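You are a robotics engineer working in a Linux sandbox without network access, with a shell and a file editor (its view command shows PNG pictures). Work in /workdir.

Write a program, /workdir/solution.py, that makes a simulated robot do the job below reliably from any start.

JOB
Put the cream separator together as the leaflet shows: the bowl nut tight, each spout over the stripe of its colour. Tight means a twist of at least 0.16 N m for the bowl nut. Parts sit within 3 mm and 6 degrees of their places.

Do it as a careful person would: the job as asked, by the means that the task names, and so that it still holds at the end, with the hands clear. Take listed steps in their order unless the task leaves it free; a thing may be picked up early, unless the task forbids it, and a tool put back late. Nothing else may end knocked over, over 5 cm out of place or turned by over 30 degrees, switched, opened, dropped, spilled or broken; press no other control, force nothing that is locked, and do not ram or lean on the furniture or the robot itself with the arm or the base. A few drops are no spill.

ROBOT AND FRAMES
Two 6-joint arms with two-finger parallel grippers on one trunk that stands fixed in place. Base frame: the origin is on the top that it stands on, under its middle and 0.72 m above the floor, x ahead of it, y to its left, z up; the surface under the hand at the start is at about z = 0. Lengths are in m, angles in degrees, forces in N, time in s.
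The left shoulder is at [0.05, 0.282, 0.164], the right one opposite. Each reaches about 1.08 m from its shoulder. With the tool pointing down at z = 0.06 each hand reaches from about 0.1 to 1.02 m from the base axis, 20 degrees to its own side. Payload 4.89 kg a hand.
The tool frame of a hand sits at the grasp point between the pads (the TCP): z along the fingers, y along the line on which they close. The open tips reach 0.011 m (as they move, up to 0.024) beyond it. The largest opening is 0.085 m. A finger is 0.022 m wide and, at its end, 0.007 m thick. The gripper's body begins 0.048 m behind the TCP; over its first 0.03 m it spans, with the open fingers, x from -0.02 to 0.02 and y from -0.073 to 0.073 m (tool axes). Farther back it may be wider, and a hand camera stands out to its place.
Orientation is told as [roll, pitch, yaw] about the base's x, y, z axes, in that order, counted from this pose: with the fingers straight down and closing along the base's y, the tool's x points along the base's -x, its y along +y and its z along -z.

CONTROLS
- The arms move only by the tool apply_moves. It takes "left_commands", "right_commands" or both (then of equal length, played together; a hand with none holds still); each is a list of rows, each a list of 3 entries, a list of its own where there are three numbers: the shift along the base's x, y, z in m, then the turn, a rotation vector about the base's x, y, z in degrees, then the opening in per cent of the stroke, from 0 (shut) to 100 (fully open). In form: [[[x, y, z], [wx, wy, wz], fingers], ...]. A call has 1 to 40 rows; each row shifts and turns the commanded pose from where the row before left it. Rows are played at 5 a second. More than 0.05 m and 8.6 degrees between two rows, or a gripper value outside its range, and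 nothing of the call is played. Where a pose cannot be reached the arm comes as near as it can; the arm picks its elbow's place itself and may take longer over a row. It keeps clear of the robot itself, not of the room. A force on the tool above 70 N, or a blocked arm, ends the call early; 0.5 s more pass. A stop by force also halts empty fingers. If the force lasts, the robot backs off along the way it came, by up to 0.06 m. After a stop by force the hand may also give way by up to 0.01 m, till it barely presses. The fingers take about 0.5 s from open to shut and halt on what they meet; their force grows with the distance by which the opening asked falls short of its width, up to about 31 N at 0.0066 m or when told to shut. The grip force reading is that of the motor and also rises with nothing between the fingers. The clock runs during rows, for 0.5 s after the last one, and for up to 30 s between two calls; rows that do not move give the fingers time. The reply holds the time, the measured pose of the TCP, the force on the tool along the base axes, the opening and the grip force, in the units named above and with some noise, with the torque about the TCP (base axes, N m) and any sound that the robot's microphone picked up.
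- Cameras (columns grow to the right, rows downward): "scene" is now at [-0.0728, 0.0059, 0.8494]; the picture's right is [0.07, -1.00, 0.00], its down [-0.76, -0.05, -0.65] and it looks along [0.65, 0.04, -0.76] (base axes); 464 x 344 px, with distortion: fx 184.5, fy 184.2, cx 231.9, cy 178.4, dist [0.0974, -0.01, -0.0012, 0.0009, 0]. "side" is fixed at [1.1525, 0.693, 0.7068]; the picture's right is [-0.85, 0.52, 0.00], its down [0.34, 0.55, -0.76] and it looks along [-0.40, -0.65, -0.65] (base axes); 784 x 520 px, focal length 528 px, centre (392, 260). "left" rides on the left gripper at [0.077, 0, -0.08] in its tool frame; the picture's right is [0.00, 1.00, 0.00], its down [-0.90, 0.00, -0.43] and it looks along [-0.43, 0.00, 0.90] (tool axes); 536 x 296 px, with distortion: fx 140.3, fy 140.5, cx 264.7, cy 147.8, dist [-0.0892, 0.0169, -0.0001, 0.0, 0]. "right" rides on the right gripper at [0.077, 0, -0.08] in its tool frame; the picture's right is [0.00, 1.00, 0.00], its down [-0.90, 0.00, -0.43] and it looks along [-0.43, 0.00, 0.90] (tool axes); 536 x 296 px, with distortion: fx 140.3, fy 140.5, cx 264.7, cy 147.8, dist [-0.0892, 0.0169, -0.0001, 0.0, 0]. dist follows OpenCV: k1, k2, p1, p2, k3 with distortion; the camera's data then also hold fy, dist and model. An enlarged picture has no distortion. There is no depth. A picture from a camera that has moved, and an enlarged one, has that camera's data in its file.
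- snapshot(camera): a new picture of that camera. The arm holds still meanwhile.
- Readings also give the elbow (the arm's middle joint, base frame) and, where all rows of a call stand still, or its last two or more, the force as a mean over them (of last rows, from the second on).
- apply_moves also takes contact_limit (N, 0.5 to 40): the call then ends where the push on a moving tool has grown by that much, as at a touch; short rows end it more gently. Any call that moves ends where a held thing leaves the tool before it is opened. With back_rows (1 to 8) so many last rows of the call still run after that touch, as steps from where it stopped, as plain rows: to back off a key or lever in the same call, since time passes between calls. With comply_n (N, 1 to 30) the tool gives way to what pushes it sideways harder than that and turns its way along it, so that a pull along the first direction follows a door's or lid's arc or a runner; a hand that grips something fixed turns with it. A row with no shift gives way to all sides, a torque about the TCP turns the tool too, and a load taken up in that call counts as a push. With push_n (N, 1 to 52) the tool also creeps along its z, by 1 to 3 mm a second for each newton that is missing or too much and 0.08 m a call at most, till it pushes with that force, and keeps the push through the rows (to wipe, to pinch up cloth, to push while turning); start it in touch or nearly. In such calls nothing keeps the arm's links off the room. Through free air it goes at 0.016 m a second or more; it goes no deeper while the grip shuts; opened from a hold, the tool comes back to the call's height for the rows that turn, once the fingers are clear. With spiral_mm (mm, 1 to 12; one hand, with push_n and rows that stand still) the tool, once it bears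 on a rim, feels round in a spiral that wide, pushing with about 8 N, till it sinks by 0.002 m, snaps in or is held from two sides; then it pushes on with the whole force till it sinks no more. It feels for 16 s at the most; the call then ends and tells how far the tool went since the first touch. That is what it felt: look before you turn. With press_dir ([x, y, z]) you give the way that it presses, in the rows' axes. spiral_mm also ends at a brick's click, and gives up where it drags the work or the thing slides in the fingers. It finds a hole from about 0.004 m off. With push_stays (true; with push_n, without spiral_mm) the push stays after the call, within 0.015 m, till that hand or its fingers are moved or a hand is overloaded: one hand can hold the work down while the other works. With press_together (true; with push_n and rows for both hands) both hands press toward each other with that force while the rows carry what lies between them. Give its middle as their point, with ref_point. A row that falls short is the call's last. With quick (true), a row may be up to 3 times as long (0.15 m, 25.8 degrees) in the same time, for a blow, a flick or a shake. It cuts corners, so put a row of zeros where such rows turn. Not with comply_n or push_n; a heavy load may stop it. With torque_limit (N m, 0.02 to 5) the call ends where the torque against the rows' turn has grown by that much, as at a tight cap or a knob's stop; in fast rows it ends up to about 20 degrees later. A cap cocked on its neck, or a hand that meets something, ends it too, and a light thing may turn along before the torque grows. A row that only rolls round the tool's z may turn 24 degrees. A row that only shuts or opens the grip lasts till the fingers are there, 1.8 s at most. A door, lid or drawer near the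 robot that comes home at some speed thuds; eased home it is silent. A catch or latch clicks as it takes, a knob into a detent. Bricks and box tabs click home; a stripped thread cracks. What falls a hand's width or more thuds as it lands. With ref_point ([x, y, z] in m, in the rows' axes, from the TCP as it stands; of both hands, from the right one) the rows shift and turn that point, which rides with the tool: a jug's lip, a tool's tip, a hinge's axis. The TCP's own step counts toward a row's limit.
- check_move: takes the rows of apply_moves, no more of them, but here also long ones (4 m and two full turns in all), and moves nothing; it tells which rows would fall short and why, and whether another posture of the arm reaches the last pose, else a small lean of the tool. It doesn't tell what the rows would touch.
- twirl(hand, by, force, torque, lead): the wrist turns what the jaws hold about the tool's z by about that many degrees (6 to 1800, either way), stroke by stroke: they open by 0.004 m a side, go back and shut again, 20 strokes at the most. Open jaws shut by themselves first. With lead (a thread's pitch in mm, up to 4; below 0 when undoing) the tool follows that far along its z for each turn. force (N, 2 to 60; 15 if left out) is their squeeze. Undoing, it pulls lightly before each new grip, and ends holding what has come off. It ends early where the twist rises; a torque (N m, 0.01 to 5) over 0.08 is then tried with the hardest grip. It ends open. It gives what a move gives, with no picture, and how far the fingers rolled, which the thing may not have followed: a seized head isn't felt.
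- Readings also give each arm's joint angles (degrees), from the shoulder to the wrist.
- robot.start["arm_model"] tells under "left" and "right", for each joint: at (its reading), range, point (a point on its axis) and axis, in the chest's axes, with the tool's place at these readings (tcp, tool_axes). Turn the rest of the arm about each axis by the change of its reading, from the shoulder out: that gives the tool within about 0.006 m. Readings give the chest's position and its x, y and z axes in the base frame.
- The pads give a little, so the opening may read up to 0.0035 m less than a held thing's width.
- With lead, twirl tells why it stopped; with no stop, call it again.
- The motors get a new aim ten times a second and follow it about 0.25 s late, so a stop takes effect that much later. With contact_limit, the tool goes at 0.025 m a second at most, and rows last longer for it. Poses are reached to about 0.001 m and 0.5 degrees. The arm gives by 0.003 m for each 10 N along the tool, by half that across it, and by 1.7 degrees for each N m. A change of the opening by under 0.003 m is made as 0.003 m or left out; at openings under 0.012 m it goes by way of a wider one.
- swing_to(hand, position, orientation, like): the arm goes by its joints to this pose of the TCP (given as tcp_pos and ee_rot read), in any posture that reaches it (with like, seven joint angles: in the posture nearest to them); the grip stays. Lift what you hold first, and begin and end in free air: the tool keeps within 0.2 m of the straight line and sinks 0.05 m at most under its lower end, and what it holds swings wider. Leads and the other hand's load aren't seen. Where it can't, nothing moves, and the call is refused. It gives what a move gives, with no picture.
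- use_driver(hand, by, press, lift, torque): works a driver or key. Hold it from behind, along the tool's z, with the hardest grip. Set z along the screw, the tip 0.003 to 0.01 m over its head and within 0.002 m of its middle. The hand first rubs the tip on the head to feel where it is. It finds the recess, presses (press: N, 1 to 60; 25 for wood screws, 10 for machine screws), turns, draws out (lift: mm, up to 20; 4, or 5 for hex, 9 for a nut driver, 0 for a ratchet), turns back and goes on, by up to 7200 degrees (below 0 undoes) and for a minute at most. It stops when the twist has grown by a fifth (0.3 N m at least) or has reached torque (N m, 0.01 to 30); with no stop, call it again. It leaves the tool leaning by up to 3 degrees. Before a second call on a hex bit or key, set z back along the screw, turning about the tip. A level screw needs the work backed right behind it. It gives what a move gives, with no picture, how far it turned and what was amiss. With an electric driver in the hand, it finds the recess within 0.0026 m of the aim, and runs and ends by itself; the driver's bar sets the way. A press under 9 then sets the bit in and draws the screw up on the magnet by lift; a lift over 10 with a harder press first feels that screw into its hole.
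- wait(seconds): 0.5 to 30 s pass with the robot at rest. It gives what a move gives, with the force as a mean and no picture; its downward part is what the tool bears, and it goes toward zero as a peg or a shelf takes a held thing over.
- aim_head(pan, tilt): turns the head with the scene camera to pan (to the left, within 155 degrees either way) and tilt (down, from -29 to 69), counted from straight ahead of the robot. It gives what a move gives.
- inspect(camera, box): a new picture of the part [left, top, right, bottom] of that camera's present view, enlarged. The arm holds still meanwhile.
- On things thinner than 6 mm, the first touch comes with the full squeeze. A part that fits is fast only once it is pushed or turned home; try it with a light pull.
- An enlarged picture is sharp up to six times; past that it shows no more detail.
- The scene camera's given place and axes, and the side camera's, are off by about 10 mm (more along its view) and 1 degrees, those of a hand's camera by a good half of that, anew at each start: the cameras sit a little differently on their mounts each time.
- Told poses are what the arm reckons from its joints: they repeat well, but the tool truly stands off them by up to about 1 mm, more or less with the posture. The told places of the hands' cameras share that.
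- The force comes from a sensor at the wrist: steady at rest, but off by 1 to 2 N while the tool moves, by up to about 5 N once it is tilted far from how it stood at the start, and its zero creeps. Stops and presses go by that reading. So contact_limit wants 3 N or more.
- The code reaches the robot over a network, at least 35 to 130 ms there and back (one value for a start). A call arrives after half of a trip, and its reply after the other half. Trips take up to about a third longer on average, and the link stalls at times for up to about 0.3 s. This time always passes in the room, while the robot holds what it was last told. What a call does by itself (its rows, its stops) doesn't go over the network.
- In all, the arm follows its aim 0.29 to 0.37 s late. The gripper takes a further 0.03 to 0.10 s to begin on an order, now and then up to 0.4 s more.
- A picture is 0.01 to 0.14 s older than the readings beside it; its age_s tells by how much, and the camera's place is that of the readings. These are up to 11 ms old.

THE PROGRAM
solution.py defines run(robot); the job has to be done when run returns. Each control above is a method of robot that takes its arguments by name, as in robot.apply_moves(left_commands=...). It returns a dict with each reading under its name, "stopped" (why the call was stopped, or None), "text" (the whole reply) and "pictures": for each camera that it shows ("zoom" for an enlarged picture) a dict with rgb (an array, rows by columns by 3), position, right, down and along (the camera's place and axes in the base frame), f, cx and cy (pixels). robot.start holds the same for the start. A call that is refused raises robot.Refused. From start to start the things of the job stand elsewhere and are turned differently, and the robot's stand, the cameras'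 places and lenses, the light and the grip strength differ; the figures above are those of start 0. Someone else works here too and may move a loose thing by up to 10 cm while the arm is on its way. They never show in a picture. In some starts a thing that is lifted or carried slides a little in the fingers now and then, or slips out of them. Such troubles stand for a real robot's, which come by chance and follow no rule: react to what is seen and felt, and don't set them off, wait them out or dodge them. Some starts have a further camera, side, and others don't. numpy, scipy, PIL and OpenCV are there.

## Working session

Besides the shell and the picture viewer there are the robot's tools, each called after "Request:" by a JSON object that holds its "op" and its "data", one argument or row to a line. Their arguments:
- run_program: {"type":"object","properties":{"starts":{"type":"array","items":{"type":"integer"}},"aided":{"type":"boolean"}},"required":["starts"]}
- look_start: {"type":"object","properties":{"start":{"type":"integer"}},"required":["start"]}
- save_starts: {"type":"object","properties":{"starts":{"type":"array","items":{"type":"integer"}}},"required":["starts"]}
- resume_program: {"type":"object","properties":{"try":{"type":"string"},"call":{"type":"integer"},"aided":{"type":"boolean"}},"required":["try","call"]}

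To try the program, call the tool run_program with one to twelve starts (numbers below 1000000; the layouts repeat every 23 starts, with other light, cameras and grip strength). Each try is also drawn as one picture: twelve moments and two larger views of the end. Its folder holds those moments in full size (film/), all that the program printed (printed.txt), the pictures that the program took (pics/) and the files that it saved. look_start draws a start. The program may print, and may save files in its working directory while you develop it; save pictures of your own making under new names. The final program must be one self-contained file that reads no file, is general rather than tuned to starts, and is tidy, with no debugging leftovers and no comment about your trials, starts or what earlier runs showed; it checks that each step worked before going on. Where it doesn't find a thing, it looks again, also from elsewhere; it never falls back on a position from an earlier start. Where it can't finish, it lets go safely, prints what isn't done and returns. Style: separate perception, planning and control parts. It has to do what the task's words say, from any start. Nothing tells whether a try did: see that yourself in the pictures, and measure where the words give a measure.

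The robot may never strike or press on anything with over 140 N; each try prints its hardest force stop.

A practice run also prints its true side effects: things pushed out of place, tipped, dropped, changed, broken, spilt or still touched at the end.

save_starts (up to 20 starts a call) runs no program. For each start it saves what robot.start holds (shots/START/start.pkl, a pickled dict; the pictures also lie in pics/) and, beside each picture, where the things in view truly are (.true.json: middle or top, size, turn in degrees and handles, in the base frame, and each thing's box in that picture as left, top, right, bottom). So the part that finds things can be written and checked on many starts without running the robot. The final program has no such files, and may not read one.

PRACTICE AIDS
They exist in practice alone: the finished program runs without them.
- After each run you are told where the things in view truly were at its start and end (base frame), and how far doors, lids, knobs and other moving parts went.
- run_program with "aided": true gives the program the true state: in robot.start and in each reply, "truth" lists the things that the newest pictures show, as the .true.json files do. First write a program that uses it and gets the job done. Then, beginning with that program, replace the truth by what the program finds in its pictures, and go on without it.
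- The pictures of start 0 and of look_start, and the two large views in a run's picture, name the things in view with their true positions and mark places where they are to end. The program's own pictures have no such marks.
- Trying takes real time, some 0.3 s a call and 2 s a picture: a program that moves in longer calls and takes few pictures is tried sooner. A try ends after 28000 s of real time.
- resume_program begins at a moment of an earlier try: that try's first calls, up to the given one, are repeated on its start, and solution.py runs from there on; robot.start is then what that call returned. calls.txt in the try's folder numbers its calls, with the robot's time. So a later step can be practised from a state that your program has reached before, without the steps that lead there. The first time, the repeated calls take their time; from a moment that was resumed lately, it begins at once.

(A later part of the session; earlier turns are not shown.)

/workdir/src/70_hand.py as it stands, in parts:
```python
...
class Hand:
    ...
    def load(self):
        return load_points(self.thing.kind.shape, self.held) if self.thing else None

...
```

Request:
{"op": "run_program", "data": {
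  "starts": [48,69,70,73,74,76,77,78,79,80,83,87],
  "aided": true
}}

```text
start 48: the program ran to its end; ended at 1498 s after 564 calls; force stops 0; side effects: none; picture: runs/027_start48/film.png
truly, at the start (base frame, m): bowl foot middle [0.651, -0.261, 0.058], turned 90.0 degrees; brass distributor middle [0.906, -0.226, 0.039], turned 90.0 degrees; cone disc middle [0.921, -0.486, 0.03], turned 90.0 degrees; cone disc middle [0.921, -0.396, 0.03], turned 90.0 degrees; rubber ring middle [0.656, -0.486, 0.025], turned 90.0 degrees; cone disc middle [0.921, -0.306, 0.03], turned 90.0 degrees; cone disc middle [0.836, -0.486, 0.03], turned 90.0 degrees; cone disc middle [0.836, -0.396, 0.03], turned 90.0 degrees; bowl hood middle [0.656, -0.371, 0.042], turned 90.0 degrees; cone disc middle [0.836, -0.306, 0.03], turned 90.0 degrees; cone disc middle [0.751, -0.486, 0.03], turned 90.0 degrees; cone disc middle [0.751, -0.396, 0.03], turned 90.0 degrees; milk tank middle [0.721, 0.234, 0.05], turned 90.0 degrees; green top cone middle [0.751, -0.306, 0.036], turned 90.0 degrees; blue milk spout middle [0.761, 0.039, 0.053], turned 0.0 degrees; tap stopper middle [0.589, 0.157, 0.017], turned 112.0 degrees
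truly, at the end (base frame, m): bowl foot middle [0.721, -0.111, 0.134], turned 90.0 degrees; brass distributor middle [0.721, -0.111, 0.135], turned 90.0 degrees; cone disc middle [0.721, -0.11, 0.135], turned 90.0 degrees; cone disc middle [0.722, -0.111, 0.126], turned 90.0 degrees; rubber ring middle [0.721, -0.111, 0.105], turned 101.0 degrees; cone disc middle [0.796, -0.168, 0.018], turned -90.0 degrees; cone disc middle [0.722, -0.11, 0.132], turned 90.0 degrees; cone disc middle [0.721, -0.11, 0.122], turned 90.0 degrees; bowl hood middle [0.632, -0.229, 0.042], turned 91.0 degrees; cone disc middle [0.721, -0.111, 0.116], turned 91.0 degrees; cone disc middle [0.722, -0.11, 0.129], turned 90.0 degrees; cone disc middle [0.721, -0.111, 0.119], turned 87.0 degrees; milk tank middle [0.721, 0.235, 0.05], turned 90.0 degrees; green top cone middle [0.751, -0.305, 0.036], turned 90.0 degrees; blue milk spout middle [0.761, 0.04, 0.053], turned 0.0 degrees; tap stopper middle [0.589, 0.156, 0.017], turned 112.0 degrees
fitting the rubber ring: it slipped out of the fingers
fitting the distributor: it slipped out of the fingers
INJECT cone disc carry  h0.21 call 197
fitting the cone disc: it slipped out of the fingers
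fitting the cone disc: no hand can take it from where it is
fitting the cone disc: no hand can take it from where it is
fitting the cone disc: no hand can take it from where it is
fitting the cone disc: no hand can take it from where it is
fitting the cone disc: no hand can take it from where it is
fitting the cone disc: no hand can take it from where it is
fitting the cone disc: it is not in sight
fitting the cone disc: it is not in sight
fitting the cone disc: it is not in sight
Giving up: fitting the cone disc failed again and again
Not done: the cone disc is not fitted; the green top cone is not fitted; the bowl hood is not fitted; the bowl nut is not fitted; the blue spout is not fitted; the yellow spout is not fitted; the float chamber is not fitted; the float is not fitted; the milk tank is not fitted; the stopper is not fitted; the nut is not tight.
dev: 564 calls, 1498 s, cpu 1386

start 69: the program ran to its end; ended at 1280 s after 517 calls; force stops 0; side effects: none; picture: runs/027_start69/film.png
truly, at the start (base frame, m): bowl foot middle [0.664, -0.132, 0.058], turned -93.0 degrees; brass distributor middle [0.822, -0.125, 0.039], turned -15.0 degrees; cone disc middle [0.921, -0.386, 0.03], turned 90.0 degrees; cone disc middle [0.921, -0.296, 0.03], turned 90.0 degrees; rubber ring middle [0.656, -0.386, 0.025], turned 90.0 degrees; cone disc middle [0.921, -0.206, 0.03], turned 90.0 degrees; cone disc middle [0.836, -0.386, 0.03], turned 90.0 degrees; cone disc middle [0.836, -0.296, 0.03], turned 90.0 degrees; bowl hood middle [0.656, -0.271, 0.042], turned 90.0 degrees; cone disc middle [0.836, -0.206, 0.03], turned 90.0 degrees; cone disc middle [0.751, -0.386, 0.03], turned 90.0 degrees; cone disc middle [0.751, -0.296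, 0.03], turned 90.0 degrees; milk tank middle [0.681, 0.34, 0.05], turned 68.0 degrees; green top cone middle [0.751, -0.206, 0.036], turned 90.0 degrees; blue milk spout middle [0.76, 0.139, 0.053], turned 0.0 degrees; tap stopper middle [0.571, 0.088, 0.015], turned 72.0 degrees
truly, at the end (base frame, m): bowl foot middle [0.721, -0.01, 0.134], turned -94.0 degrees; brass distributor middle [0.722, -0.01, 0.135], turned -9.0 degrees; cone disc middle [0.721, -0.01, 0.135], turned 90.0 degrees; cone disc middle [0.722, -0.01, 0.126], turned 90.0 degrees; rubber ring middle [0.721, -0.01, 0.105], turned 101.0 degrees; cone disc middle [0.722, -0.01, 0.116], turned 92.0 degrees; cone disc middle [0.721, -0.011, 0.132], turned 91.0 degrees; cone disc middle [0.721, -0.01, 0.122], turned 90.0 degrees; bowl hood middle [0.633, -0.251, 0.042], turned 90.0 degrees; cone disc middle [0.743, -0.147, 0.018], turned -31.0 degrees; cone disc middle [0.721, -0.011, 0.129], turned 91.0 degrees; cone disc middle [0.721, -0.01, 0.119], turned 90.0 degrees; milk tank middle [0.681, 0.34, 0.05], turned 68.0 degrees; green top cone middle [0.751, -0.207, 0.036], turned 90.0 degrees; blue milk spout middle [0.761, 0.14, 0.053], turned 0.0 degrees; tap stopper middle [0.571, 0.088, 0.015], turned 72.0 degrees
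INJECT distributor carry tilted h0.22 call 106
fitting the distributor: it slipped out of the fingers
INJECT cone disc carry  h0.19 call 149
fitting the cone disc: it slipped out of the fingers
fitting the cone disc: the fingers shut to 48 mm, not to 58 mm
fitting the cone disc: no hand can take it from where it is
fitting the cone disc: the fingers shut to 48 mm, not to 58 mm
fitting the cone disc: no hand can take it from where it is
fitting the cone disc: the fingers shut to 48 mm, not to 58 mm
fitting the cone disc: no hand can take it from where it is
fitting the cone disc: the cone disc is not where it was
fitting the cone disc: it is not in sight
Giving up: fitting the cone disc failed again and again
Not done: the cone disc is not fitted; the green top cone is not fitted; the bowl hood is not fitted; the bowl nut is not fitted; the blue spout is not fitted; the yellow spout is not fitted; the float chamber is not fitted; the float is not fitted; the milk tank is not fitted; the stopper is not fitted; the nut is not tight.
dev: 517 calls, 1280 s, cpu 795

start 70: the program ran to its end; ended at 8 s after 5 calls; force stops 0; side effects: none; picture: runs/027_start70/film.png
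truly, at the start (base frame, m): bowl foot middle [0.701, -0.36, 0.058], turned 90.0 degrees; brass distributor middle [0.963, -0.299, 0.039], turned 48.0 degrees; cone disc middle [0.971, -0.585, 0.03], turned 90.0 degrees; cone disc middle [0.971, -0.495, 0.03], turned 90.0 degrees; rubber ring middle [0.706, -0.585, 0.025], turned 90.0 degrees; cone disc middle [0.971, -0.405, 0.03], turned 90.0 degrees; cone disc middle [0.886, -0.585, 0.03], turned 90.0 degrees; cone disc middle [0.886, -0.495, 0.03], turned 90.0 degrees; bowl hood middle [0.721, -0.478, 0.042], turned -87.0 degrees; cone disc middle [0.886, -0.405, 0.03], turned 90.0 degrees; cone disc middle [0.801, -0.585, 0.03], turned 90.0 degrees; cone disc middle [0.801, -0.495, 0.03], turned 90.0 degrees; milk tank middle [0.701, 0.205, 0.05], turned -116.0 degrees; green top cone middle [0.801, -0.405, 0.036], turned 90.0 degrees; blue milk spout middle [0.81, -0.061, 0.053], turned 0.0 degrees; tap stopper middle [0.616, -0.017, 0.014], turned 149.0 degrees
truly, at the end (base frame, m): bowl foot middle [0.701, -0.36, 0.058], turned 90.0 degrees; brass distributor middle [0.963, -0.299, 0.039], turned 48.0 degrees; cone disc middle [0.971, -0.585, 0.03], turned 90.0 degrees; cone disc middle [0.971, -0.495, 0.03], turned 90.0 degrees; rubber ring middle [0.706, -0.585, 0.025], turned 90.0 degrees; cone disc middle [0.971, -0.405, 0.03], turned 90.0 degrees; cone disc middle [0.886, -0.585, 0.03], turned 90.0 degrees; cone disc middle [0.886, -0.495, 0.03], turned 90.0 degrees; bowl hood middle [0.721, -0.478, 0.042], turned -87.0 degrees; cone disc middle [0.886, -0.405, 0.03], turned 90.0 degrees; cone disc middle [0.801, -0.585, 0.03], turned 90.0 degrees; cone disc middle [0.801, -0.495, 0.03],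 turned 90.0 degrees; milk tank middle [0.701, 0.205, 0.05], turned -116.0 degrees; green top cone middle [0.801, -0.405, 0.036], turned 90.0 degrees; blue milk spout middle [0.81, -0.061, 0.053], turned 0.0 degrees; tap stopper middle [0.616, -0.017, 0.014], turned 149.0 degrees
Giving up: the right arm stopped short: out of reach
withdrawing the hands: the right arm stopped short: out of reach
Not done: the bowl foot is not fitted; the rubber ring is not fitted; the distributor is not fitted; the cone disc is not fitted; the green top cone is not fitted; the bowl hood is not fitted; the bowl nut is not fitted; the blue spout is not fitted; the yellow spout is not fitted; the float chamber is not fitted; the float is not fitted; the milk tank is not fitted; the stopper is not fitted; the nut is not tight.
dev: 5 calls, 8 s, cpu 1

start 73: the program ran to its end; ended at 1439 s after 650 calls; force stops 0; side effects: none; picture: runs/027_start73/film.png
truly, at the start (base frame, m): bowl foot middle [0.651, -0.26, 0.058], turned 90.0 degrees; brass distributor middle [0.844, -0.141, 0.039], turned 164.0 degrees; cone disc middle [0.921, -0.485, 0.03], turned 90.0 degrees; cone disc middle [0.921, -0.395, 0.03], turned 90.0 degrees; rubber ring middle [0.656, -0.485, 0.025], turned 90.0 degrees; cone disc middle [0.921, -0.305, 0.03], turned 90.0 degrees; cone disc middle [0.836, -0.485, 0.03], turned 90.0 degrees; cone disc middle [0.836, -0.395, 0.03], turned 90.0 degrees; bowl hood middle [0.656, -0.37, 0.042], turned 90.0 degrees; cone disc middle [0.836, -0.305, 0.03], turned 90.0 degrees; cone disc middle [0.751, -0.485, 0.03], turned 90.0 degrees; cone disc middle [0.751, -0.395, 0.03], turned 90.0 degrees; milk tank middle [0.708, 0.309, 0.05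], turned 95.0 degrees; green top cone middle [0.751, -0.305, 0.036], turned 90.0 degrees; blue milk spout middle [0.761, 0.04, 0.053], turned 0.0 degrees; tap stopper middle [0.604, 0.035, 0.019], turned -129.0 degrees
truly, at the end (base frame, m): bowl foot middle [0.721, -0.11, 0.134], turned 82.0 degrees; brass distributor middle [0.721, -0.11, 0.135], turned 161.0 degrees; cone disc middle [0.721, -0.11, 0.138], turned 87.0 degrees; cone disc middle [0.72, -0.11, 0.129], turned 87.0 degrees; rubber ring middle [0.721, -0.111, 0.104], turned 116.0 degrees; cone disc middle [0.721, -0.11, 0.119], turned 87.0 degrees; cone disc middle [0.721, -0.11, 0.135], turned 87.0 degrees; cone disc middle [0.721, -0.11, 0.125], turned 88.0 degrees; bowl hood middle [0.722, -0.11, 0.139], turned 90.0 degrees; cone disc middle [0.721, -0.111, 0.116], turned 86.0 degrees; cone disc middle [0.721, -0.11, 0.132], turned 117.0 degrees; cone disc middle [0.72, -0.11, 0.122], turned 88.0 degrees; milk tank middle [0.72, -0.108, 0.266], turned 35.0 degrees; green top cone middle [0.721, -0.11, 0.147], turned 87.0 degrees; blue milk spout middle [0.721, -0.144, 0.123], turned -90.0 degrees; tap stopper middle [0.72, -0.108, 0.278], turned 123.0 degrees
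fitting the bowl foot: the bowl foot is not where it was
INJECT cone disc lift  h0.09 call 245
fitting the cone disc: it slipped out of the fingers
fitting the green top cone: the bowl nut has been moved
fitting the bowl nut: no hand can take it from where it is
fitting the bowl nut: no hand can take it from where it is
The separator is together.
dev: 650 calls, 1439 s, cpu 766

start 74: the program ran to its end; ended at 1138 s after 447 calls; force stops 0; side effects: none; picture: runs/027_start74/film.png
truly, at the start (base frame, m): bowl foot middle [0.651, -0.211, 0.058], turned 90.0 degrees; brass distributor middle [0.906, -0.176, 0.039], turned 90.0 degrees; cone disc middle [0.921, -0.436, 0.03], turned 90.0 degrees; cone disc middle [0.921, -0.346, 0.03], turned 90.0 degrees; rubber ring middle [0.656, -0.436, 0.025], turned 90.0 degrees; cone disc middle [0.921, -0.256, 0.03], turned 90.0 degrees; cone disc middle [0.836, -0.436, 0.03], turned 90.0 degrees; cone disc middle [0.836, -0.346, 0.03], turned 90.0 degrees; bowl hood middle [0.656, -0.321, 0.042], turned 90.0 degrees; cone disc middle [0.836, -0.256, 0.03], turned 90.0 degrees; cone disc middle [0.751, -0.436, 0.03], turned 90.0 degrees; cone disc middle [0.751, -0.346, 0.03], turned 90.0 degrees; milk tank middle [0.652, 0.339, 0.05], turned -161.0 degrees; green top cone middle [0.751, -0.256, 0.036], turned 90.0 degrees; blue milk spout middle [0.76, 0.089, 0.053], turned 0.0 degrees; tap stopper middle [0.573, 0.186, 0.015], turned 129.0 degrees
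truly, at the end (base frame, m): bowl foot middle [0.721, -0.06, 0.134], turned 90.0 degrees; brass distributor middle [0.721, -0.061, 0.135], turned 90.0 degrees; cone disc middle [0.722, -0.061, 0.135], turned 91.0 degrees; cone disc middle [0.721, -0.061, 0.126], turned 90.0 degrees; rubber ring middle [0.721, -0.06, 0.105], turned 117.0 degrees; cone disc middle [0.617, 0.057, 0.018], turned -75.0 degrees; cone disc middle [0.721, -0.061, 0.132], turned 89.0 degrees; cone disc middle [0.721, -0.06, 0.122], turned 90.0 degrees; bowl hood middle [0.656, -0.32, 0.042], turned 90.0 degrees; cone disc middle [0.721, -0.06, 0.116], turned 90.0 degrees; cone disc middle [0.721, -0.061, 0.129], turned 89.0 degrees; cone disc middle [0.721, -0.06, 0.119], turned 90.0 degrees; milk tank middle [0.652, 0.339, 0.05], turned -161.0 degrees; green top cone middle [0.751, -0.255, 0.036], turned 90.0 degrees; blue milk spout middle [0.761, 0.09, 0.053], turned 0.0 degrees; tap stopper middle [0.573, 0.186, 0.015], turned 129.0 degrees
INJECT cone disc carry  h0.21 call 141
fitting the cone disc: it slipped out of the fingers
fitting the cone disc: it slipped out of the fingers
fitting the cone disc: it slipped out of the fingers
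fitting the cone disc: the fingers shut to 50 mm, not to 58 mm
fitting the cone disc: no hand can take it from where it is
fitting the cone disc: the fingers shut to 51 mm, not to 58 mm
fitting the cone disc: no hand can take it from where it is
fitting the cone disc: the fingers shut to 50 mm, not to 58 mm
Giving up: fitting the cone disc failed again and again
Not done: the cone disc is not fitted; the green top cone is not fitted; the bowl hood is not fitted; the bowl nut is not fitted; the blue spout is not fitted; the yellow spout is not fitted; the float chamber is not fitted; the float is not fitted; the milk tank is not fitted; the stopper is not fitted; the nut is not tight.
dev: 447 calls, 1138 s, cpu 720

start 76: the program ran to its end; ended at 1502 s after 550 calls; force stops 0; side effects: none; picture: runs/027_start76/film.png
truly, at the start (base frame, m): bowl foot middle [0.651, -0.21, 0.058], turned 90.0 degrees; brass distributor middle [0.906, -0.175, 0.039], turned 90.0 degrees; cone disc middle [0.921, -0.435, 0.03], turned 90.0 degrees; cone disc middle [0.921, -0.345, 0.03], turned 90.0 degrees; rubber ring middle [0.656, -0.435, 0.025], turned 90.0 degrees; cone disc middle [0.921, -0.255, 0.03], turned 90.0 degrees; cone disc middle [0.836, -0.435, 0.03], turned 90.0 degrees; cone disc middle [0.836, -0.345, 0.03], turned 90.0 degrees; bowl hood middle [0.656, -0.32, 0.042], turned 90.0 degrees; cone disc middle [0.836, -0.255, 0.03], turned 90.0 degrees; cone disc middle [0.751, -0.435, 0.03], turned 90.0 degrees; cone disc middle [0.751, -0.345, 0.03], turned 90.0 degrees; milk tank middle [0.693, 0.378, 0.05], turned 5.0 degrees; green top cone middle [0.751, -0.255, 0.036], turned 90.0 degrees; blue milk spout middle [0.76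, 0.089, 0.053], turned 0.0 degrees; tap stopper middle [0.6, -0.096, 0.018], turned 127.0 degrees
truly, at the end (base frame, m): bowl foot middle [0.721, -0.06, 0.134], turned 90.0 degrees; brass distributor middle [0.721, -0.06, 0.135], turned 90.0 degrees; cone disc middle [0.721, -0.06, 0.135], turned 90.0 degrees; cone disc middle [0.801, -0.174, 0.018], turned -6.0 degrees; rubber ring middle [0.721, -0.06, 0.105], turned 85.0 degrees; cone disc middle [0.721, -0.06, 0.119], turned 90.0 degrees; cone disc middle [0.722, -0.06, 0.132], turned 91.0 degrees; cone disc middle [0.721, -0.06, 0.126], turned 91.0 degrees; bowl hood middle [0.632, -0.181, 0.042], turned 89.0 degrees; cone disc middle [0.721, -0.06, 0.116], turned 90.0 degrees; cone disc middle [0.722, -0.06, 0.129], turned 91.0 degrees; cone disc middle [0.722, -0.06, 0.122], turned 90.0 degrees; milk tank middle [0.693, 0.378, 0.05], turned 5.0 degrees; green top cone middle [0.751, -0.255, 0.036], turned 90.0 degrees; blue milk spout middle [0.761, 0.09, 0.053], turned 0.0 degrees; tap stopper middle [0.601, -0.097, 0.018], turned 127.0 degrees
fitting the rubber ring: it slipped out of the fingers
INJECT cone disc carry  h0.20 call 215
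fitting the cone disc: it slipped out of the fingers
fitting the cone disc: no hand can take it from where it is
fitting the cone disc: no hand can take it from where it is
fitting the cone disc: no hand can take it from where it is
fitting the cone disc: no hand can take it from where it is
fitting the cone disc: no hand can take it from where it is
fitting the cone disc: no hand can take it from where it is
fitting the cone disc: no hand can take it from where it is
fitting the cone disc: it is not in sight
Giving up: fitting the cone disc failed again and again
Not done: the cone disc is not fitted; the green top cone is not fitted; the bowl hood is not fitted; the bowl nut is not fitted; the blue spout is not fitted; the yellow spout is not fitted; the float chamber is not fitted; the float is not fitted; the milk tank is not fitted; the stopper is not fitted; the nut is not tight.
dev: 550 calls, 1502 s, cpu 2563

start 77: the program ran to its end; ended at 1298 s after 518 calls; force stops 1, the hardest at 70 N; side effects: none; picture: runs/027_start77/film.png
truly, at the start (base frame, m): bowl foot middle [0.651, -0.211, 0.058], turned 90.0 degrees; brass distributor middle [0.88, -0.169, 0.039], turned -27.0 degrees; cone disc middle [0.921, -0.436, 0.03], turned 90.0 degrees; cone disc middle [0.921, -0.346, 0.03], turned 90.0 degrees; rubber ring middle [0.656, -0.436, 0.025], turned 90.0 degrees; cone disc middle [0.921, -0.256, 0.03], turned 90.0 degrees; cone disc middle [0.836, -0.436, 0.03], turned 90.0 degrees; cone disc middle [0.836, -0.346, 0.03], turned 90.0 degrees; bowl hood middle [0.656, -0.321, 0.042], turned 90.0 degrees; cone disc middle [0.836, -0.256, 0.03], turned 90.0 degrees; cone disc middle [0.751, -0.436, 0.03], turned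 90.0 degrees; cone disc middle [0.751, -0.346, 0.03], turned 90.0 degrees; milk tank middle [0.654, 0.316, 0.05], turned -141.0 degrees; green top cone middle [0.751, -0.256, 0.036], turned 90.0 degrees; blue milk spout middle [0.76, 0.089, 0.053], turned 0.0 degrees; tap stopper middle [0.554, 0.07, 0.009], turned -4.0 degrees
truly, at the end (base frame, m): bowl foot middle [0.721, -0.061, 0.134], turned 90.0 degrees; brass distributor middle [0.721, -0.061, 0.135], turned -28.0 degrees; cone disc middle [0.72, -0.061, 0.135], turned 90.0 degrees; cone disc middle [0.72, -0.061, 0.126], turned 90.0 degrees; rubber ring middle [0.721, -0.061, 0.105], turned 117.0 degrees; cone disc middle [0.721, -0.06, 0.116], turned 90.0 degrees; cone disc middle [0.721, -0.061, 0.132], turned 90.0 degrees; cone disc middle [0.72, -0.061, 0.122], turned 92.0 degrees; bowl hood middle [0.656, -0.321, 0.042], turned 90.0 degrees; cone disc middle [0.832, -0.14, 0.018], turned 76.0 degrees; cone disc middle [0.721, -0.061, 0.129], turned 90.0 degrees; cone disc middle [0.721, -0.061, 0.119], turned 90.0 degrees; milk tank middle [0.654, 0.316, 0.05], turned -141.0 degrees; green top cone middle [0.751, -0.256, 0.036], turned 90.0 degrees; blue milk spout middle [0.761, 0.089, 0.053], turned 0.0 degrees; tap stopper middle [0.554, 0.07, 0.009], turned -4.0 degrees
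INJECT cone disc carry tilted h0.20 call 127
fitting the cone disc: it slipped out of the fingers
fitting the cone disc: the right arm stopped short: stopped in row 1 (right hand): the force on the tool passed its limit at 70 N (the readings are from after the stop); the commanded pose is now the measured one
fitting the cone disc: the right arm stopped short: stopped in row 3 (right hand): the held thing left the tool; the commanded pose is now the measured one
fitting the cone disc: no hand can take it from where it is
fitting the cone disc: the fingers shut to 50 mm, not to 58 mm
fitting the cone disc: no hand can take it from where it is
fitting the cone disc: the fingers shut to 50 mm, not to 58 mm
fitting the cone disc: no hand can take it from where it is
fitting the cone disc: it is not in sight
fitting the cone disc: it is not in sight
fitting the cone disc: it is not in sight
fitting the cone disc: it is not in sight
Giving up: fitting the cone disc failed again and again
Not done: the cone disc is not fitted; the green top cone is not fitted; the bowl hood is not fitted; the bowl nut is not fitted; the blue spout is not fitted; the yellow spout is not fitted; the float chamber is not fitted; the float is not fitted; the milk tank is not fitted; the stopper is not fitted; the nut is not tight.
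dev: 518 calls, 1298 s, cpu 851

start 78: the program ran to its end; ended at 1134 s after 568 calls; force stops 0; side effects: none; picture: runs/027_start78/film.png
truly, at the start (base frame, m): bowl foot middle [0.701, -0.361, 0.058], turned 90.0 degrees; brass distributor middle [0.955, -0.309, 0.039], turned -99.0 degrees; cone disc middle [0.971, -0.585, 0.03], turned 90.0 degrees; cone disc middle [0.971, -0.495, 0.03], turned 90.0 degrees; rubber ring middle [0.706, -0.586, 0.025], turned 90.0 degrees; cone disc middle [0.971, -0.405, 0.03], turned 90.0 degrees; cone disc middle [0.886, -0.585, 0.03], turned 90.0 degrees; cone disc middle [0.886, -0.495, 0.03], turned 90.0 degrees; bowl hood middle [0.706, -0.471, 0.042], turned 90.0 degrees; cone disc middle [0.886, -0.405, 0.03], turned 90.0 degrees; cone disc middle [0.801, -0.586, 0.03], turned 90.0 degrees; cone disc middle [0.801, -0.496, 0.03], turned 90.0 degrees; milk tank middle [0.712, 0.203, 0.05], turned -78.0 degrees; green top cone middle [0.801, -0.406, 0.036], turned 90.0 degrees; blue milk spout middle [0.787, -0.027, 0.053], turned 14.0 degrees; tap stopper middle [0.662, -0.15, 0.019], turned -171.0 degrees
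truly, at the end (base frame, m): bowl foot middle [0.771, -0.211, 0.134], turned 86.0 degrees; brass distributor middle [0.771, -0.212, 0.135], turned -103.0 degrees; cone disc middle [0.771, -0.211, 0.138], turned 87.0 degrees; cone disc middle [0.771, -0.211, 0.129], turned 87.0 degrees; rubber ring middle [0.772, -0.211, 0.104], turned 53.0 degrees; cone disc middle [0.771, -0.212, 0.119], turned 87.0 degrees; cone disc middle [0.771, -0.211, 0.135], turned 87.0 degrees; cone disc middle [0.771, -0.212, 0.125], turned 88.0 degrees; bowl hood middle [0.771, -0.212, 0.139], turned 88.0 degrees; cone disc middle [0.771, -0.212, 0.116], turned 87.0 degrees; cone disc middle [0.771, -0.212, 0.132], turned 57.0 degrees; cone disc middle [0.771, -0.212, 0.122], turned 87.0 degrees; milk tank middle [0.77, -0.208, 0.266], turned -78.0 degrees; green top cone middle [0.771, -0.212, 0.147], turned 87.0 degrees; blue milk spout middle [0.771, -0.244, 0.123], turned -90.0 degrees; tap stopper middle [0.771, -0.208, 0.278], turned 122.0 degrees
INJECT rubber ring carry  h0.19 call 86
fitting the rubber ring: it slipped out of the fingers
INJECT cone disc carry  h0.18 call 247
fitting the cone disc: it slipped out of the fingers
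The separator is together.
dev: 568 calls, 1134 s, cpu 230

start 79: the program ran to its end; ended at 1088 s after 544 calls; force stops 0; side effects: none; picture: runs/027_start79/film.png
truly, at the start (base frame, m): bowl foot middle [0.651, -0.261, 0.058], turned 90.0 degrees; brass distributor middle [0.848, -0.224, 0.039], turned 112.0 degrees; cone disc middle [0.921, -0.485, 0.03], turned 90.0 degrees; cone disc middle [0.921, -0.395, 0.03], turned 90.0 degrees; rubber ring middle [0.656, -0.485, 0.025], turned 90.0 degrees; cone disc middle [0.921, -0.305, 0.03], turned 90.0 degrees; cone disc middle [0.836, -0.485, 0.03], turned 90.0 degrees; cone disc middle [0.836, -0.395, 0.03], turned 90.0 degrees; bowl hood middle [0.648, -0.387, 0.042], turned -148.0 degrees; cone disc middle [0.836, -0.305, 0.03], turned 90.0 degrees; cone disc middle [0.751, -0.485, 0.03], turned 90.0 degrees; cone disc middle [0.751, -0.395, 0.03], turned 90.0 degrees; milk tank middle [0.711, 0.322, 0.05], turned 123.0 degrees; green top cone middle [0.751, -0.305, 0.036], turned 90.0 degrees; blue milk spout middle [0.698, 0.044, 0.053], turned -168.0 degrees; tap stopper middle [0.579, 0.151, 0.016], turned 76.0 degrees
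truly, at the end (base frame, m): bowl foot middle [0.72, -0.112, 0.134], turned 88.0 degrees; brass distributor middle [0.72, -0.111, 0.135], turned 111.0 degrees; cone disc middle [0.72, -0.112, 0.138], turned 89.0 degrees; cone disc middle [0.72, -0.112, 0.129], turned 86.0 degrees; rubber ring middle [0.72, -0.11, 0.104], turned 88.0 degrees; cone disc middle [0.721, -0.111, 0.119], turned 101.0 degrees; cone disc middle [0.72, -0.111, 0.135], turned 89.0 degrees; cone disc middle [0.72, -0.112, 0.125], turned 89.0 degrees; bowl hood middle [0.72, -0.112, 0.139], turned -151.0 degrees; cone disc middle [0.72, -0.111, 0.116], turned 82.0 degrees; cone disc middle [0.72, -0.111, 0.132], turned 119.0 degrees; cone disc middle [0.72, -0.111, 0.122], turned 89.0 degrees; milk tank middle [0.721, -0.11, 0.266], turned 48.0 degrees; green top cone middle [0.72, -0.112, 0.147], turned 89.0 degrees; blue milk spout middle [0.72, -0.146, 0.123], turned -90.0 degrees; tap stopper middle [0.721, -0.11, 0.278], turned 63.0 degrees
fitting the rubber ring: the bowl hood is not where it was
INJECT cone disc lift tilted h0.15 call 142
fitting the cone disc: it slipped out of the fingers
INJECT float lift  h0.10 call 474
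fitting the float: it slipped out of the fingers
The separator is together.
dev: 544 calls, 1088 s, cpu 247

start 80: the program ran to its end; ended at 1250 s after 623 calls; force stops 0; side effects: none; picture: runs/027_start80/film.png
truly, at the start (base frame, m): bowl foot middle [0.651, -0.261, 0.058], turned 90.0 degrees; brass distributor middle [0.838, -0.188, 0.039], turned 101.0 degrees; cone disc middle [0.921, -0.485, 0.03], turned 90.0 degrees; cone disc middle [0.921, -0.395, 0.03], turned 90.0 degrees; rubber ring middle [0.656, -0.486, 0.025], turned 90.0 degrees; cone disc middle [0.921, -0.305, 0.03], turned 90.0 degrees; cone disc middle [0.836, -0.485, 0.03], turned 90.0 degrees; cone disc middle [0.836, -0.395, 0.03], turned 90.0 degrees; bowl hood middle [0.668, -0.369, 0.042], turned -170.0 degrees; cone disc middle [0.836, -0.305, 0.03], turned 90.0 degrees; cone disc middle [0.751, -0.485, 0.03], turned 90.0 degrees; cone disc middle [0.751, -0.395, 0.03], turned 90.0 degrees; milk tank middle [0.709, 0.293, 0.05], turned 6.0 degrees; green top cone middle [0.751, -0.305, 0.036], turned 90.0 degrees; blue milk spout middle [0.75, 0.048, 0.053], turned 168.0 degrees; tap stopper middle [0.592, -0.007, 0.019], turned -31.0 degrees
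truly, at the end (base frame, m): bowl foot middle [0.721, -0.11, 0.134], turned 88.0 degrees; brass distributor middle [0.721, -0.11, 0.135], turned 99.0 degrees; cone disc middle [0.721, -0.11, 0.138], turned 88.0 degrees; cone disc middle [0.72, -0.109, 0.129], turned 88.0 degrees; rubber ring middle [0.721, -0.109, 0.104], turned 99.0 degrees; cone disc middle [0.721, -0.11, 0.119], turned 88.0 degrees; cone disc middle [0.721, -0.11, 0.135], turned 88.0 degrees; cone disc middle [0.721, -0.11, 0.125], turned 90.0 degrees; bowl hood middle [0.721, -0.109, 0.139], turned -168.0 degrees; cone disc middle [0.721, -0.11, 0.116], turned 87.0 degrees; cone disc middle [0.72, -0.109, 0.132], turned 118.0 degrees; cone disc middle [0.721, -0.11, 0.122], turned 88.0 degrees; milk tank middle [0.72, -0.107, 0.266], turned -10.0 degrees; green top cone middle [0.721, -0.11, 0.147], turned 88.0 degrees; blue milk spout middle [0.72, -0.144, 0.123], turned -90.0 degrees; tap stopper middle [0.72, -0.106, 0.278], turned -79.0 degrees
INJECT cone disc lift  h0.07 call 256
fitting the cone disc: it slipped out of the fingers
fitting the bowl nut: the stopper has been moved
fitting the bowl nut: the bowl nut is not where it was
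INJECT yellow spout carry  h0.17 call 502
fitting the yellow spout: it slipped out of the fingers
The separator is together.
dev: 623 calls, 1250 s, cpu 317

start 83: the program ran to its end; ended at 1031 s after 539 calls; force stops 0; side effects: none; picture: runs/027_start83/film.png
truly, at the start (base frame, m): bowl foot middle [0.651, -0.261, 0.058], turned 90.0 degrees; brass distributor middle [0.906, -0.226, 0.039], turned 90.0 degrees; cone disc middle [0.921, -0.485, 0.03], turned 90.0 degrees; cone disc middle [0.921, -0.395, 0.03], turned 90.0 degrees; rubber ring middle [0.656, -0.485, 0.025], turned 90.0 degrees; cone disc middle [0.921, -0.305, 0.03], turned 90.0 degrees; cone disc middle [0.836, -0.485, 0.03], turned 90.0 degrees; cone disc middle [0.836, -0.395, 0.03], turned 90.0 degrees; bowl hood middle [0.656, -0.371, 0.042], turned 90.0 degrees; cone disc middle [0.836, -0.305, 0.03], turned 90.0 degrees; cone disc middle [0.751, -0.485, 0.03], turned 90.0 degrees; cone disc middle [0.751, -0.395, 0.03], turned 90.0 degrees; milk tank middle [0.741, 0.315, 0.05], turned -85.0 degrees; green top cone middle [0.751, -0.305, 0.036], turned 90.0 degrees; blue milk spout middle [0.679, 0.141, 0.053], turned 169.0 degrees; tap stopper middle [0.573, 0.022, 0.015], turned 140.0 degrees
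truly, at the end (base frame, m): bowl foot middle [0.721, -0.11, 0.134], turned 88.0 degrees; brass distributor middle [0.721, -0.11, 0.135], turned 88.0 degrees; cone disc middle [0.72, -0.11, 0.138], turned 88.0 degrees; cone disc middle [0.721, -0.11, 0.129], turned 87.0 degrees; rubber ring middle [0.72, -0.111, 0.104], turned 93.0 degrees; cone disc middle [0.72, -0.11, 0.119], turned 87.0 degrees; cone disc middle [0.721, -0.111, 0.135], turned 88.0 degrees; cone disc middle [0.72, -0.11, 0.125], turned 87.0 degrees; bowl hood middle [0.721, -0.11, 0.139], turned 90.0 degrees; cone disc middle [0.72, -0.11, 0.116], turned 88.0 degrees; cone disc middle [0.721, -0.11, 0.132], turned 118.0 degrees; cone disc middle [0.72, -0.11, 0.122], turned 87.0 degrees; milk tank middle [0.721, -0.109, 0.266], turned -160.0 degrees; green top cone middle [0.72, -0.109, 0.147], turned 89.0 degrees; blue milk spout middle [0.722, -0.144, 0.123], turned -89.0 degrees; tap stopper middle [0.721, -0.109, 0.277], turned 110.0 degrees
INJECT cone disc lift tilted h0.14 call 223
fitting the cone disc: it slipped out of the fingers
INJECT float chamber lift  h0.11 call 449
fitting the float chamber: it slipped out of the fingers
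The separator is together.
dev: 539 calls, 1031 s, cpu 227

start 87: the program ran to its end; ended at 1738 s after 650 calls; force stops 0; side effects: none; picture: runs/027_start87/film.png
truly, at the start (base frame, m): bowl foot middle [0.701, -0.361, 0.058], turned 90.0 degrees; brass distributor middle [0.894, -0.326, 0.039], turned -166.0 degrees; cone disc middle [0.971, -0.586, 0.03], turned 90.0 degrees; cone disc middle [0.971, -0.496, 0.03], turned 90.0 degrees; rubber ring middle [0.706, -0.586, 0.025], turned 90.0 degrees; cone disc middle [0.971, -0.406, 0.03], turned 90.0 degrees; cone disc middle [0.886, -0.586, 0.03], turned 90.0 degrees; cone disc middle [0.886, -0.496, 0.03], turned 90.0 degrees; bowl hood middle [0.716, -0.459, 0.042], turned 173.0 degrees; cone disc middle [0.886, -0.406, 0.03], turned 90.0 degrees; cone disc middle [0.801, -0.586, 0.03], turned 90.0 degrees; cone disc middle [0.801, -0.496, 0.03], turned 90.0 degrees; milk tank middle [0.724, 0.129, 0.05], turned -19.0 degrees; green top cone middle [0.801, -0.406, 0.036], turned 90.0 degrees; blue milk spout middle [0.81, -0.061, 0.053], turned 0.0 degrees; tap stopper middle [0.687, -0.067, 0.019], turned 60.0 degrees
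truly, at the end (base frame, m): bowl foot middle [0.771, -0.211, 0.134], turned 91.0 degrees; brass distributor middle [0.771, -0.211, 0.135], turned -165.0 degrees; cone disc middle [0.771, -0.211, 0.138], turned 89.0 degrees; cone disc middle [0.771, -0.211, 0.129], turned 90.0 degrees; rubber ring middle [0.771, -0.211, 0.105], turned 87.0 degrees; cone disc middle [0.771, -0.211, 0.119], turned 90.0 degrees; cone disc middle [0.771, -0.211, 0.135], turned 90.0 degrees; cone disc middle [0.771, -0.211, 0.125], turned 90.0 degrees; bowl hood middle [0.653, -0.263, 0.042], turned -129.0 degrees; cone disc middle [0.771, -0.212, 0.116], turned 90.0 degrees; cone disc middle [0.771, -0.211, 0.132], turned 90.0 degrees; cone disc middle [0.771, -0.211, 0.122], turned 91.0 degrees; milk tank middle [0.724, 0.129, 0.05], turned -19.0 degrees; green top cone middle [0.771, -0.211, 0.147], turned 82.0 degrees; blue milk spout middle [0.811, -0.061, 0.053], turned 0.0 degrees; tap stopper middle [0.683, -0.073, 0.019], turned 61.0 degrees
INJECT bowl foot carry tilted h0.16 call 67
fitting the bowl foot: it slipped out of the fingers
fitting the bowl foot: the bowl hood is not where it was
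INJECT cone disc lift  h0.11 call 261
fitting the cone disc: it slipped out of the fingers
fitting the green top cone: the bowl hood has been moved
fitting the bowl hood: no hand can take it from where it is
fitting the bowl hood: no hand can take it from where it is
fitting the bowl hood: no hand can take it from where it is
fitting the bowl hood: no hand can take it from where it is
fitting the bowl hood: no hand can take it from where it is
fitting the bowl hood: it is not in sight
fitting the bowl hood: it is not in sight
fitting the bowl hood: it is not in sight
fitting the bowl hood: it is not in sight
Giving up: fitting the bowl hood failed again and again
Not done: the bowl hood is not fitted; the bowl nut is not fitted; the blue spout is not fitted; the yellow spout is not fitted; the float chamber is not fitted; the float is not fitted; the milk tank is not fitted; the stopper is not fitted; the nut is not tight.
dev: 650 calls, 1738 s, cpu 1345
```

```bash
cd /workdir; cat runs/027_start70/dev.txt; cat runs/027_start70/calls.txt | cut -c1-300; python3 - <<'E'
import pickle
s=pickle.load(open('/workdir/runs/027_start70/c/start.pkl','rb')); print(s['text'][:1500])
E
```

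```text
   1    1.9     l 6 (559.9,28.0,390.1) [ 0. -0.  0.] w85.3 F[0.2, -0.1, -0.5] Mz0.0 
   2    3.6     r 5 (160.0,-628.7,390.1) [ 0. -0.  0.] w85.3 F[0.7, -0.4, -0.7] Mz0.0 
   3    5.9     l 8 (449.9,319.4,430.1) [-0.   0.1 -0.1] w85.3 F[0.1, -0.5, -0.1] Mz0.01 
   4    7.0     r 14 (176.6,-585.3,389.4) [-9.1  1.   0.1] w85.3 F[0.0, 0.6, -0.5] Mz0.0  right hand out of reach, approached as far as the arm can: row 2 (row 2: joint 6 at its end (1 is at the shoulder); short by 0.033 m and 6.0 degrees)
   4    7.0 !!!! the right arm stopped short: out of reach
   5    7.9     r 10 (177.7,-584.6,389.4) [-8.7  1.   0.2] w85.3 F[0.4, 0.2, 0.4] Mz0.0  right hand out of reach, approached as far as the arm can: row 1 (row 1: joint 6 at its end (1 is at the shoulder); short by 0.043 m and 1.0 degrees)
   5    7.9 !!!! the right arm stopped short: out of reach
1 1.9 s apply_moves
2 3.6 s apply_moves
3 5.9 s apply_moves
4 7.0 s apply_moves
5 7.9 s apply_moves
time: 0.0
left_tcp_pos: [0.5602, 0.0279, 0.3085]
left_ee_rot: [0.0, 0.0, 0.0]
left_contact_force: [0.0, 0.0, 0.0]
left_moment: [0.0, 0.0, 0.0]
left_gripper_width: 0.0853
left_grasp_force: 0.1
left_joint angles: [25.9, 17.8, 0.0, 74.9, 92.7, 90.0, 25.9]
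left_elbow: [0.1738, 0.3571, 0.5691]
right_tcp_pos: [0.1597, -0.6284, 0.3259]
right_ee_rot: [0.0, 0.0, 0.0]
right_contact_force: [0.0, 0.0, 0.0]
right_moment: [0.0, 0.0, 0.0]
right_gripper_width: 0.0853
right_grasp_force: 0.0
right_joint angles: [151.1, -85.1, 0.0, 105.3, 20.2, 90.0, 151.1]
right_elbow: [0.4269, -0.6311, 0.2001]
chest position: [0.0, -0.0001, 0.164]
chest axes: [[1.0, 0.0, 0.0], [0.0, 1.0, 0.0], [0.0, 0.0, 1.0]]
head pan, tilt: [-13.0, 49.4]
```

```bash
cd /workdir && for s in 48 69 74 76 77; do echo "## $s"; awk '/INJECT/{f=1} f' runs/027_start$s/dev.txt | grep -E "strays|!!!!|====" | cut -c1-210 | head -14; done
```

```text
## 48
 197  426.7 !!!! INJECT carry 0
 197  426.7 !!!! it slipped out of the fingers
 205  445.4 strays L91 cone disc 3v s0.82 n170 (795.2,-167.0,28.1) tilt 179 | true(0.7,-1.0,-1.8) tilt 180 ; s0.25 n217 (858.7,-137.5,31.6) tilt 178 ; s0.39 n56 (644.2,-235.5,9.7) tilt 9 [6.0s]
 209  461.5 strays L92 cone disc 5v s0.74 n570 (795.7,-167.2,26.2) tilt 179 | true(0.4,-0.9,0.1) tilt 180 [1.5s]
 227  498.8 ==== 5 fitting the cone disc
 247  538.5 ==== 6 fitting the cone disc
 265  572.4 ==== 7 fitting the cone disc
 282  604.7 ==== 8 fitting the cone disc
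 299  635.7 ==== 9 fitting the cone disc
 316  667.5 ==== 10 fitting the cone disc
 316  667.5 !!!! no hand can take it from where it is
 323  713.0 strays L149 cone disc 3v s0.82 n206 (795.5,-167.2,28.7) tilt 179 | true(0.4,-0.8,-2.4) tilt 180 ; s0.21 n311 (862.0,-138.4,4.8) tilt 22 ; s0.39 n175 (895.8,-65.3,29.1) tilt 173 [8.8s]
 327  731.4 strays L150 cone disc 5v s0.84 n637 (795.7,-167.3,26.7) tilt 179 | true(0.2,-0.8,-0.5) tilt 180 [1.9s]
 327  731.4 !!!! no hand can take it from where it is
## 69
 106  231.4 !!!! INJECT carry 1
 106  231.4 !!!! it slipped out of the fingers
 113  245.1 strays L35 distributor 3v s0.64 n352 (812.8,-54.0,10.0) tilt 0 | true(1.2,0.0,0.0) tilt 0 ; s0.16 n362 (882.6,-57.7,18.5) tilt 34 ; s0.17 n187 (712.7,-64.8,39.2) tilt 111 [11.0s]
 117  265.2 strays L36 distributor 5v s0.75 n900 (813.0,-54.1,10.0) tilt 0 | true(1.0,0.1,0.0) tilt 0 ; s0.18 n720 (810.7,-54.1,34.2) tilt 108 ; s0.15 n734 (819.6,-59.6,40.2) tilt 109 [4.0s]
 137  300.9 ==== 3 fitting the cone disc
 149  324.7 !!!! INJECT carry 0
 149  324.7 !!!! it slipped out of the fingers
 156  338.1 strays L58 cone disc 3v s0.76 n312 (742.1,-146.4,10.0) tilt 0 | true(0.9,0.4,-0.2) tilt 0 ; s0.33 n174 (894.8,42.2,22.5) tilt 176 ; s0.12 n231 (836.9,-201.6,14.2) tilt 19 [5.7s]
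 160  352.0 strays L59 cone disc 5v s0.83 n883 (741.9,-146.4,10.0) tilt 0 | true(1.1,0.4,-0.3) tilt 0 [1.2s]
 169  369.6 !!!! the fingers shut to 48 mm, not to 58 mm
 188  400.7 ==== 4 fitting the cone disc
 205  431.7 ==== 5 fitting the cone disc
 222  464.5 ==== 6 fitting the cone disc
 239  496.6 ==== 7 fitting the cone disc
## 74
 141  296.6 !!!! INJECT carry 0
 141  296.6 !!!! it slipped out of the fingers
 149  315.1 strays L58 cone disc 3v s0.80 n212 (795.6,-147.2,27.6) tilt 178 | true(-0.8,-0.7,-1.3) tilt 180 [8.0s]
 153  331.5 strays L59 cone disc 5v s0.71 n654 (795.4,-147.9,26.1) tilt 179 | true(-0.4,-0.2,0.2) tilt 180 [1.4s]
 171  366.5 ==== 5 fitting the cone disc
 188  397.9 ==== 6 fitting the cone disc
 205  429.3 ==== 7 fitting the cone disc
 222  459.4 ==== 8 fitting the cone disc
 239  488.1 ==== 9 fitting the cone disc
 256  517.9 ==== 10 fitting the cone disc
 277  589.8 strays L122 cone disc 3v s0.80 n220 (630.5,-238.8,27.0) tilt 179 | true(0.5,-0.2,-0.7) tilt 180 ; s0.27 n87 (651.3,-306.2,23.5) tilt 36 ; s0.14 n277 (744.0,-252.8,22.7) tilt 40 [8.0s]
 281  606.4 strays L123 cone disc 5v s0.81 n658 (630.6,-238.7,25.7) tilt 179 | true(0.3,-0.4,0.5) tilt 180 [1.7s]
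 301  683.1 strays L129 cone disc 3v s0.72 n322 (616.6,53.4,10.0) tilt 0 | true(0.4,-0.4,-0.3) tilt 0 ; s0.41 n96 (735.6,119.1,34.3) tilt 178 ; s0.39 n73 (777.7,118.5,28.7) tilt 172 [8.3s]
 305  700.1 strays L130 cone disc 5v s0.75 n877 (616.8,53.4,10.0) tilt 0 | true(0.2,-0.4,-0.3) tilt 0 [1.9s]
## 76
 215  462.8 !!!! INJECT carry 0
 215  462.8 !!!! it slipped out of the fingers
 222  476.9 strays L102 cone disc 3v s0.85 n206 (801.1,-174.6,26.8) tilt 179 | true(-0.1,0.6,-0.5) tilt 180 ; s0.33 n174 (901.4,-19.3,29.3) tilt 169 [6.1s]
 226  491.2 strays L103 cone disc 5v s0.87 n622 (801.1,-175.3,25.7) tilt 179 | true(-0.1,1.2,0.5) tilt 180 [1.7s]
 245  527.1 ==== 8 fitting the cone disc
 262  555.8 ==== 9 fitting the cone disc
 279  585.1 ==== 10 fitting the cone disc
 279  585.1 !!!! no hand can take it from where it is
 286  629.4 strays L129 cone disc 3v s0.86 n218 (801.1,-174.8,27.0) tilt 180 | true(-0.1,0.8,-0.8) tilt 180 ; s0.17 n211 (762.9,-251.5,19.2) tilt 39 [8.4s]
 290  646.3 strays L130 cone disc 5v s0.89 n632 (801.1,-175.1,25.4) tilt 179 | true(-0.2,1.0,0.8) tilt 180 [1.9s]
 290  646.3 !!!! no hand can take it from where it is
 317  716.3 strays L133 cone disc 15v s0.77 n621 (801.1,-174.9,25.8) tilt 178 | true(-0.3,1.0,0.4) tilt 180 ; s0.25 n144 (992.5,-679.9,16.1) tilt 173 ; s0.37 n35 (651.9,-311.1,22.4) tilt 37 [71.9s]
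 322  756.9 strays L134 cone disc 17v s0.79 n1032 (801.0,-175.0,25.4) tilt 179 | true(-0.1,1.0,0.8) tilt 180 [3.2s]
 322  756.9 !!!! no hand can take it from where it is
## 77
 127  268.9 !!!! INJECT carry 1
 127  268.9 !!!! it slipped out of the fingers
 134  282.9 strays L49 cone disc 3v s0.64 n311 (825.7,-142.2,10.0) tilt 0 | true(1.2,-0.8,-0.3) tilt 0 ; s0.22 n339 (909.5,-242.1,25.5) tilt 36 ; s0.24 n180 (899.3,-14.6,10.6) tilt 6 [5.8s]
 138  297.3 strays L50 cone disc 5v s0.76 n881 (826.2,-142.5,10.0) tilt 0 | true(0.8,-0.5,-0.3) tilt 0 [1.4s]
 147  315.8 !!!! the right arm stopped short: stopped in row 1 (right hand): the force on the tool passed its limit at 70 N (the readings are from after the stop); the commanded pose is now the measured one
 148  321.9 !!!! the right arm stopped short: stopped in row 3 (right hand): the held thing left the tool; the commanded pose is now the measured one
 167  353.5 ==== 4 fitting the cone disc
 184  385.0 ==== 5 fitting the cone disc
 202  417.1 ==== 6 fitting the cone disc
 219  449.1 ==== 7 fitting the cone disc
 236  481.5 ==== 8 fitting the cone disc
 253  512.0 ==== 9 fitting the cone disc
 270  543.0 ==== 10 fitting the cone disc
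 270  543.0 !!!! no hand can take it from where it is
```

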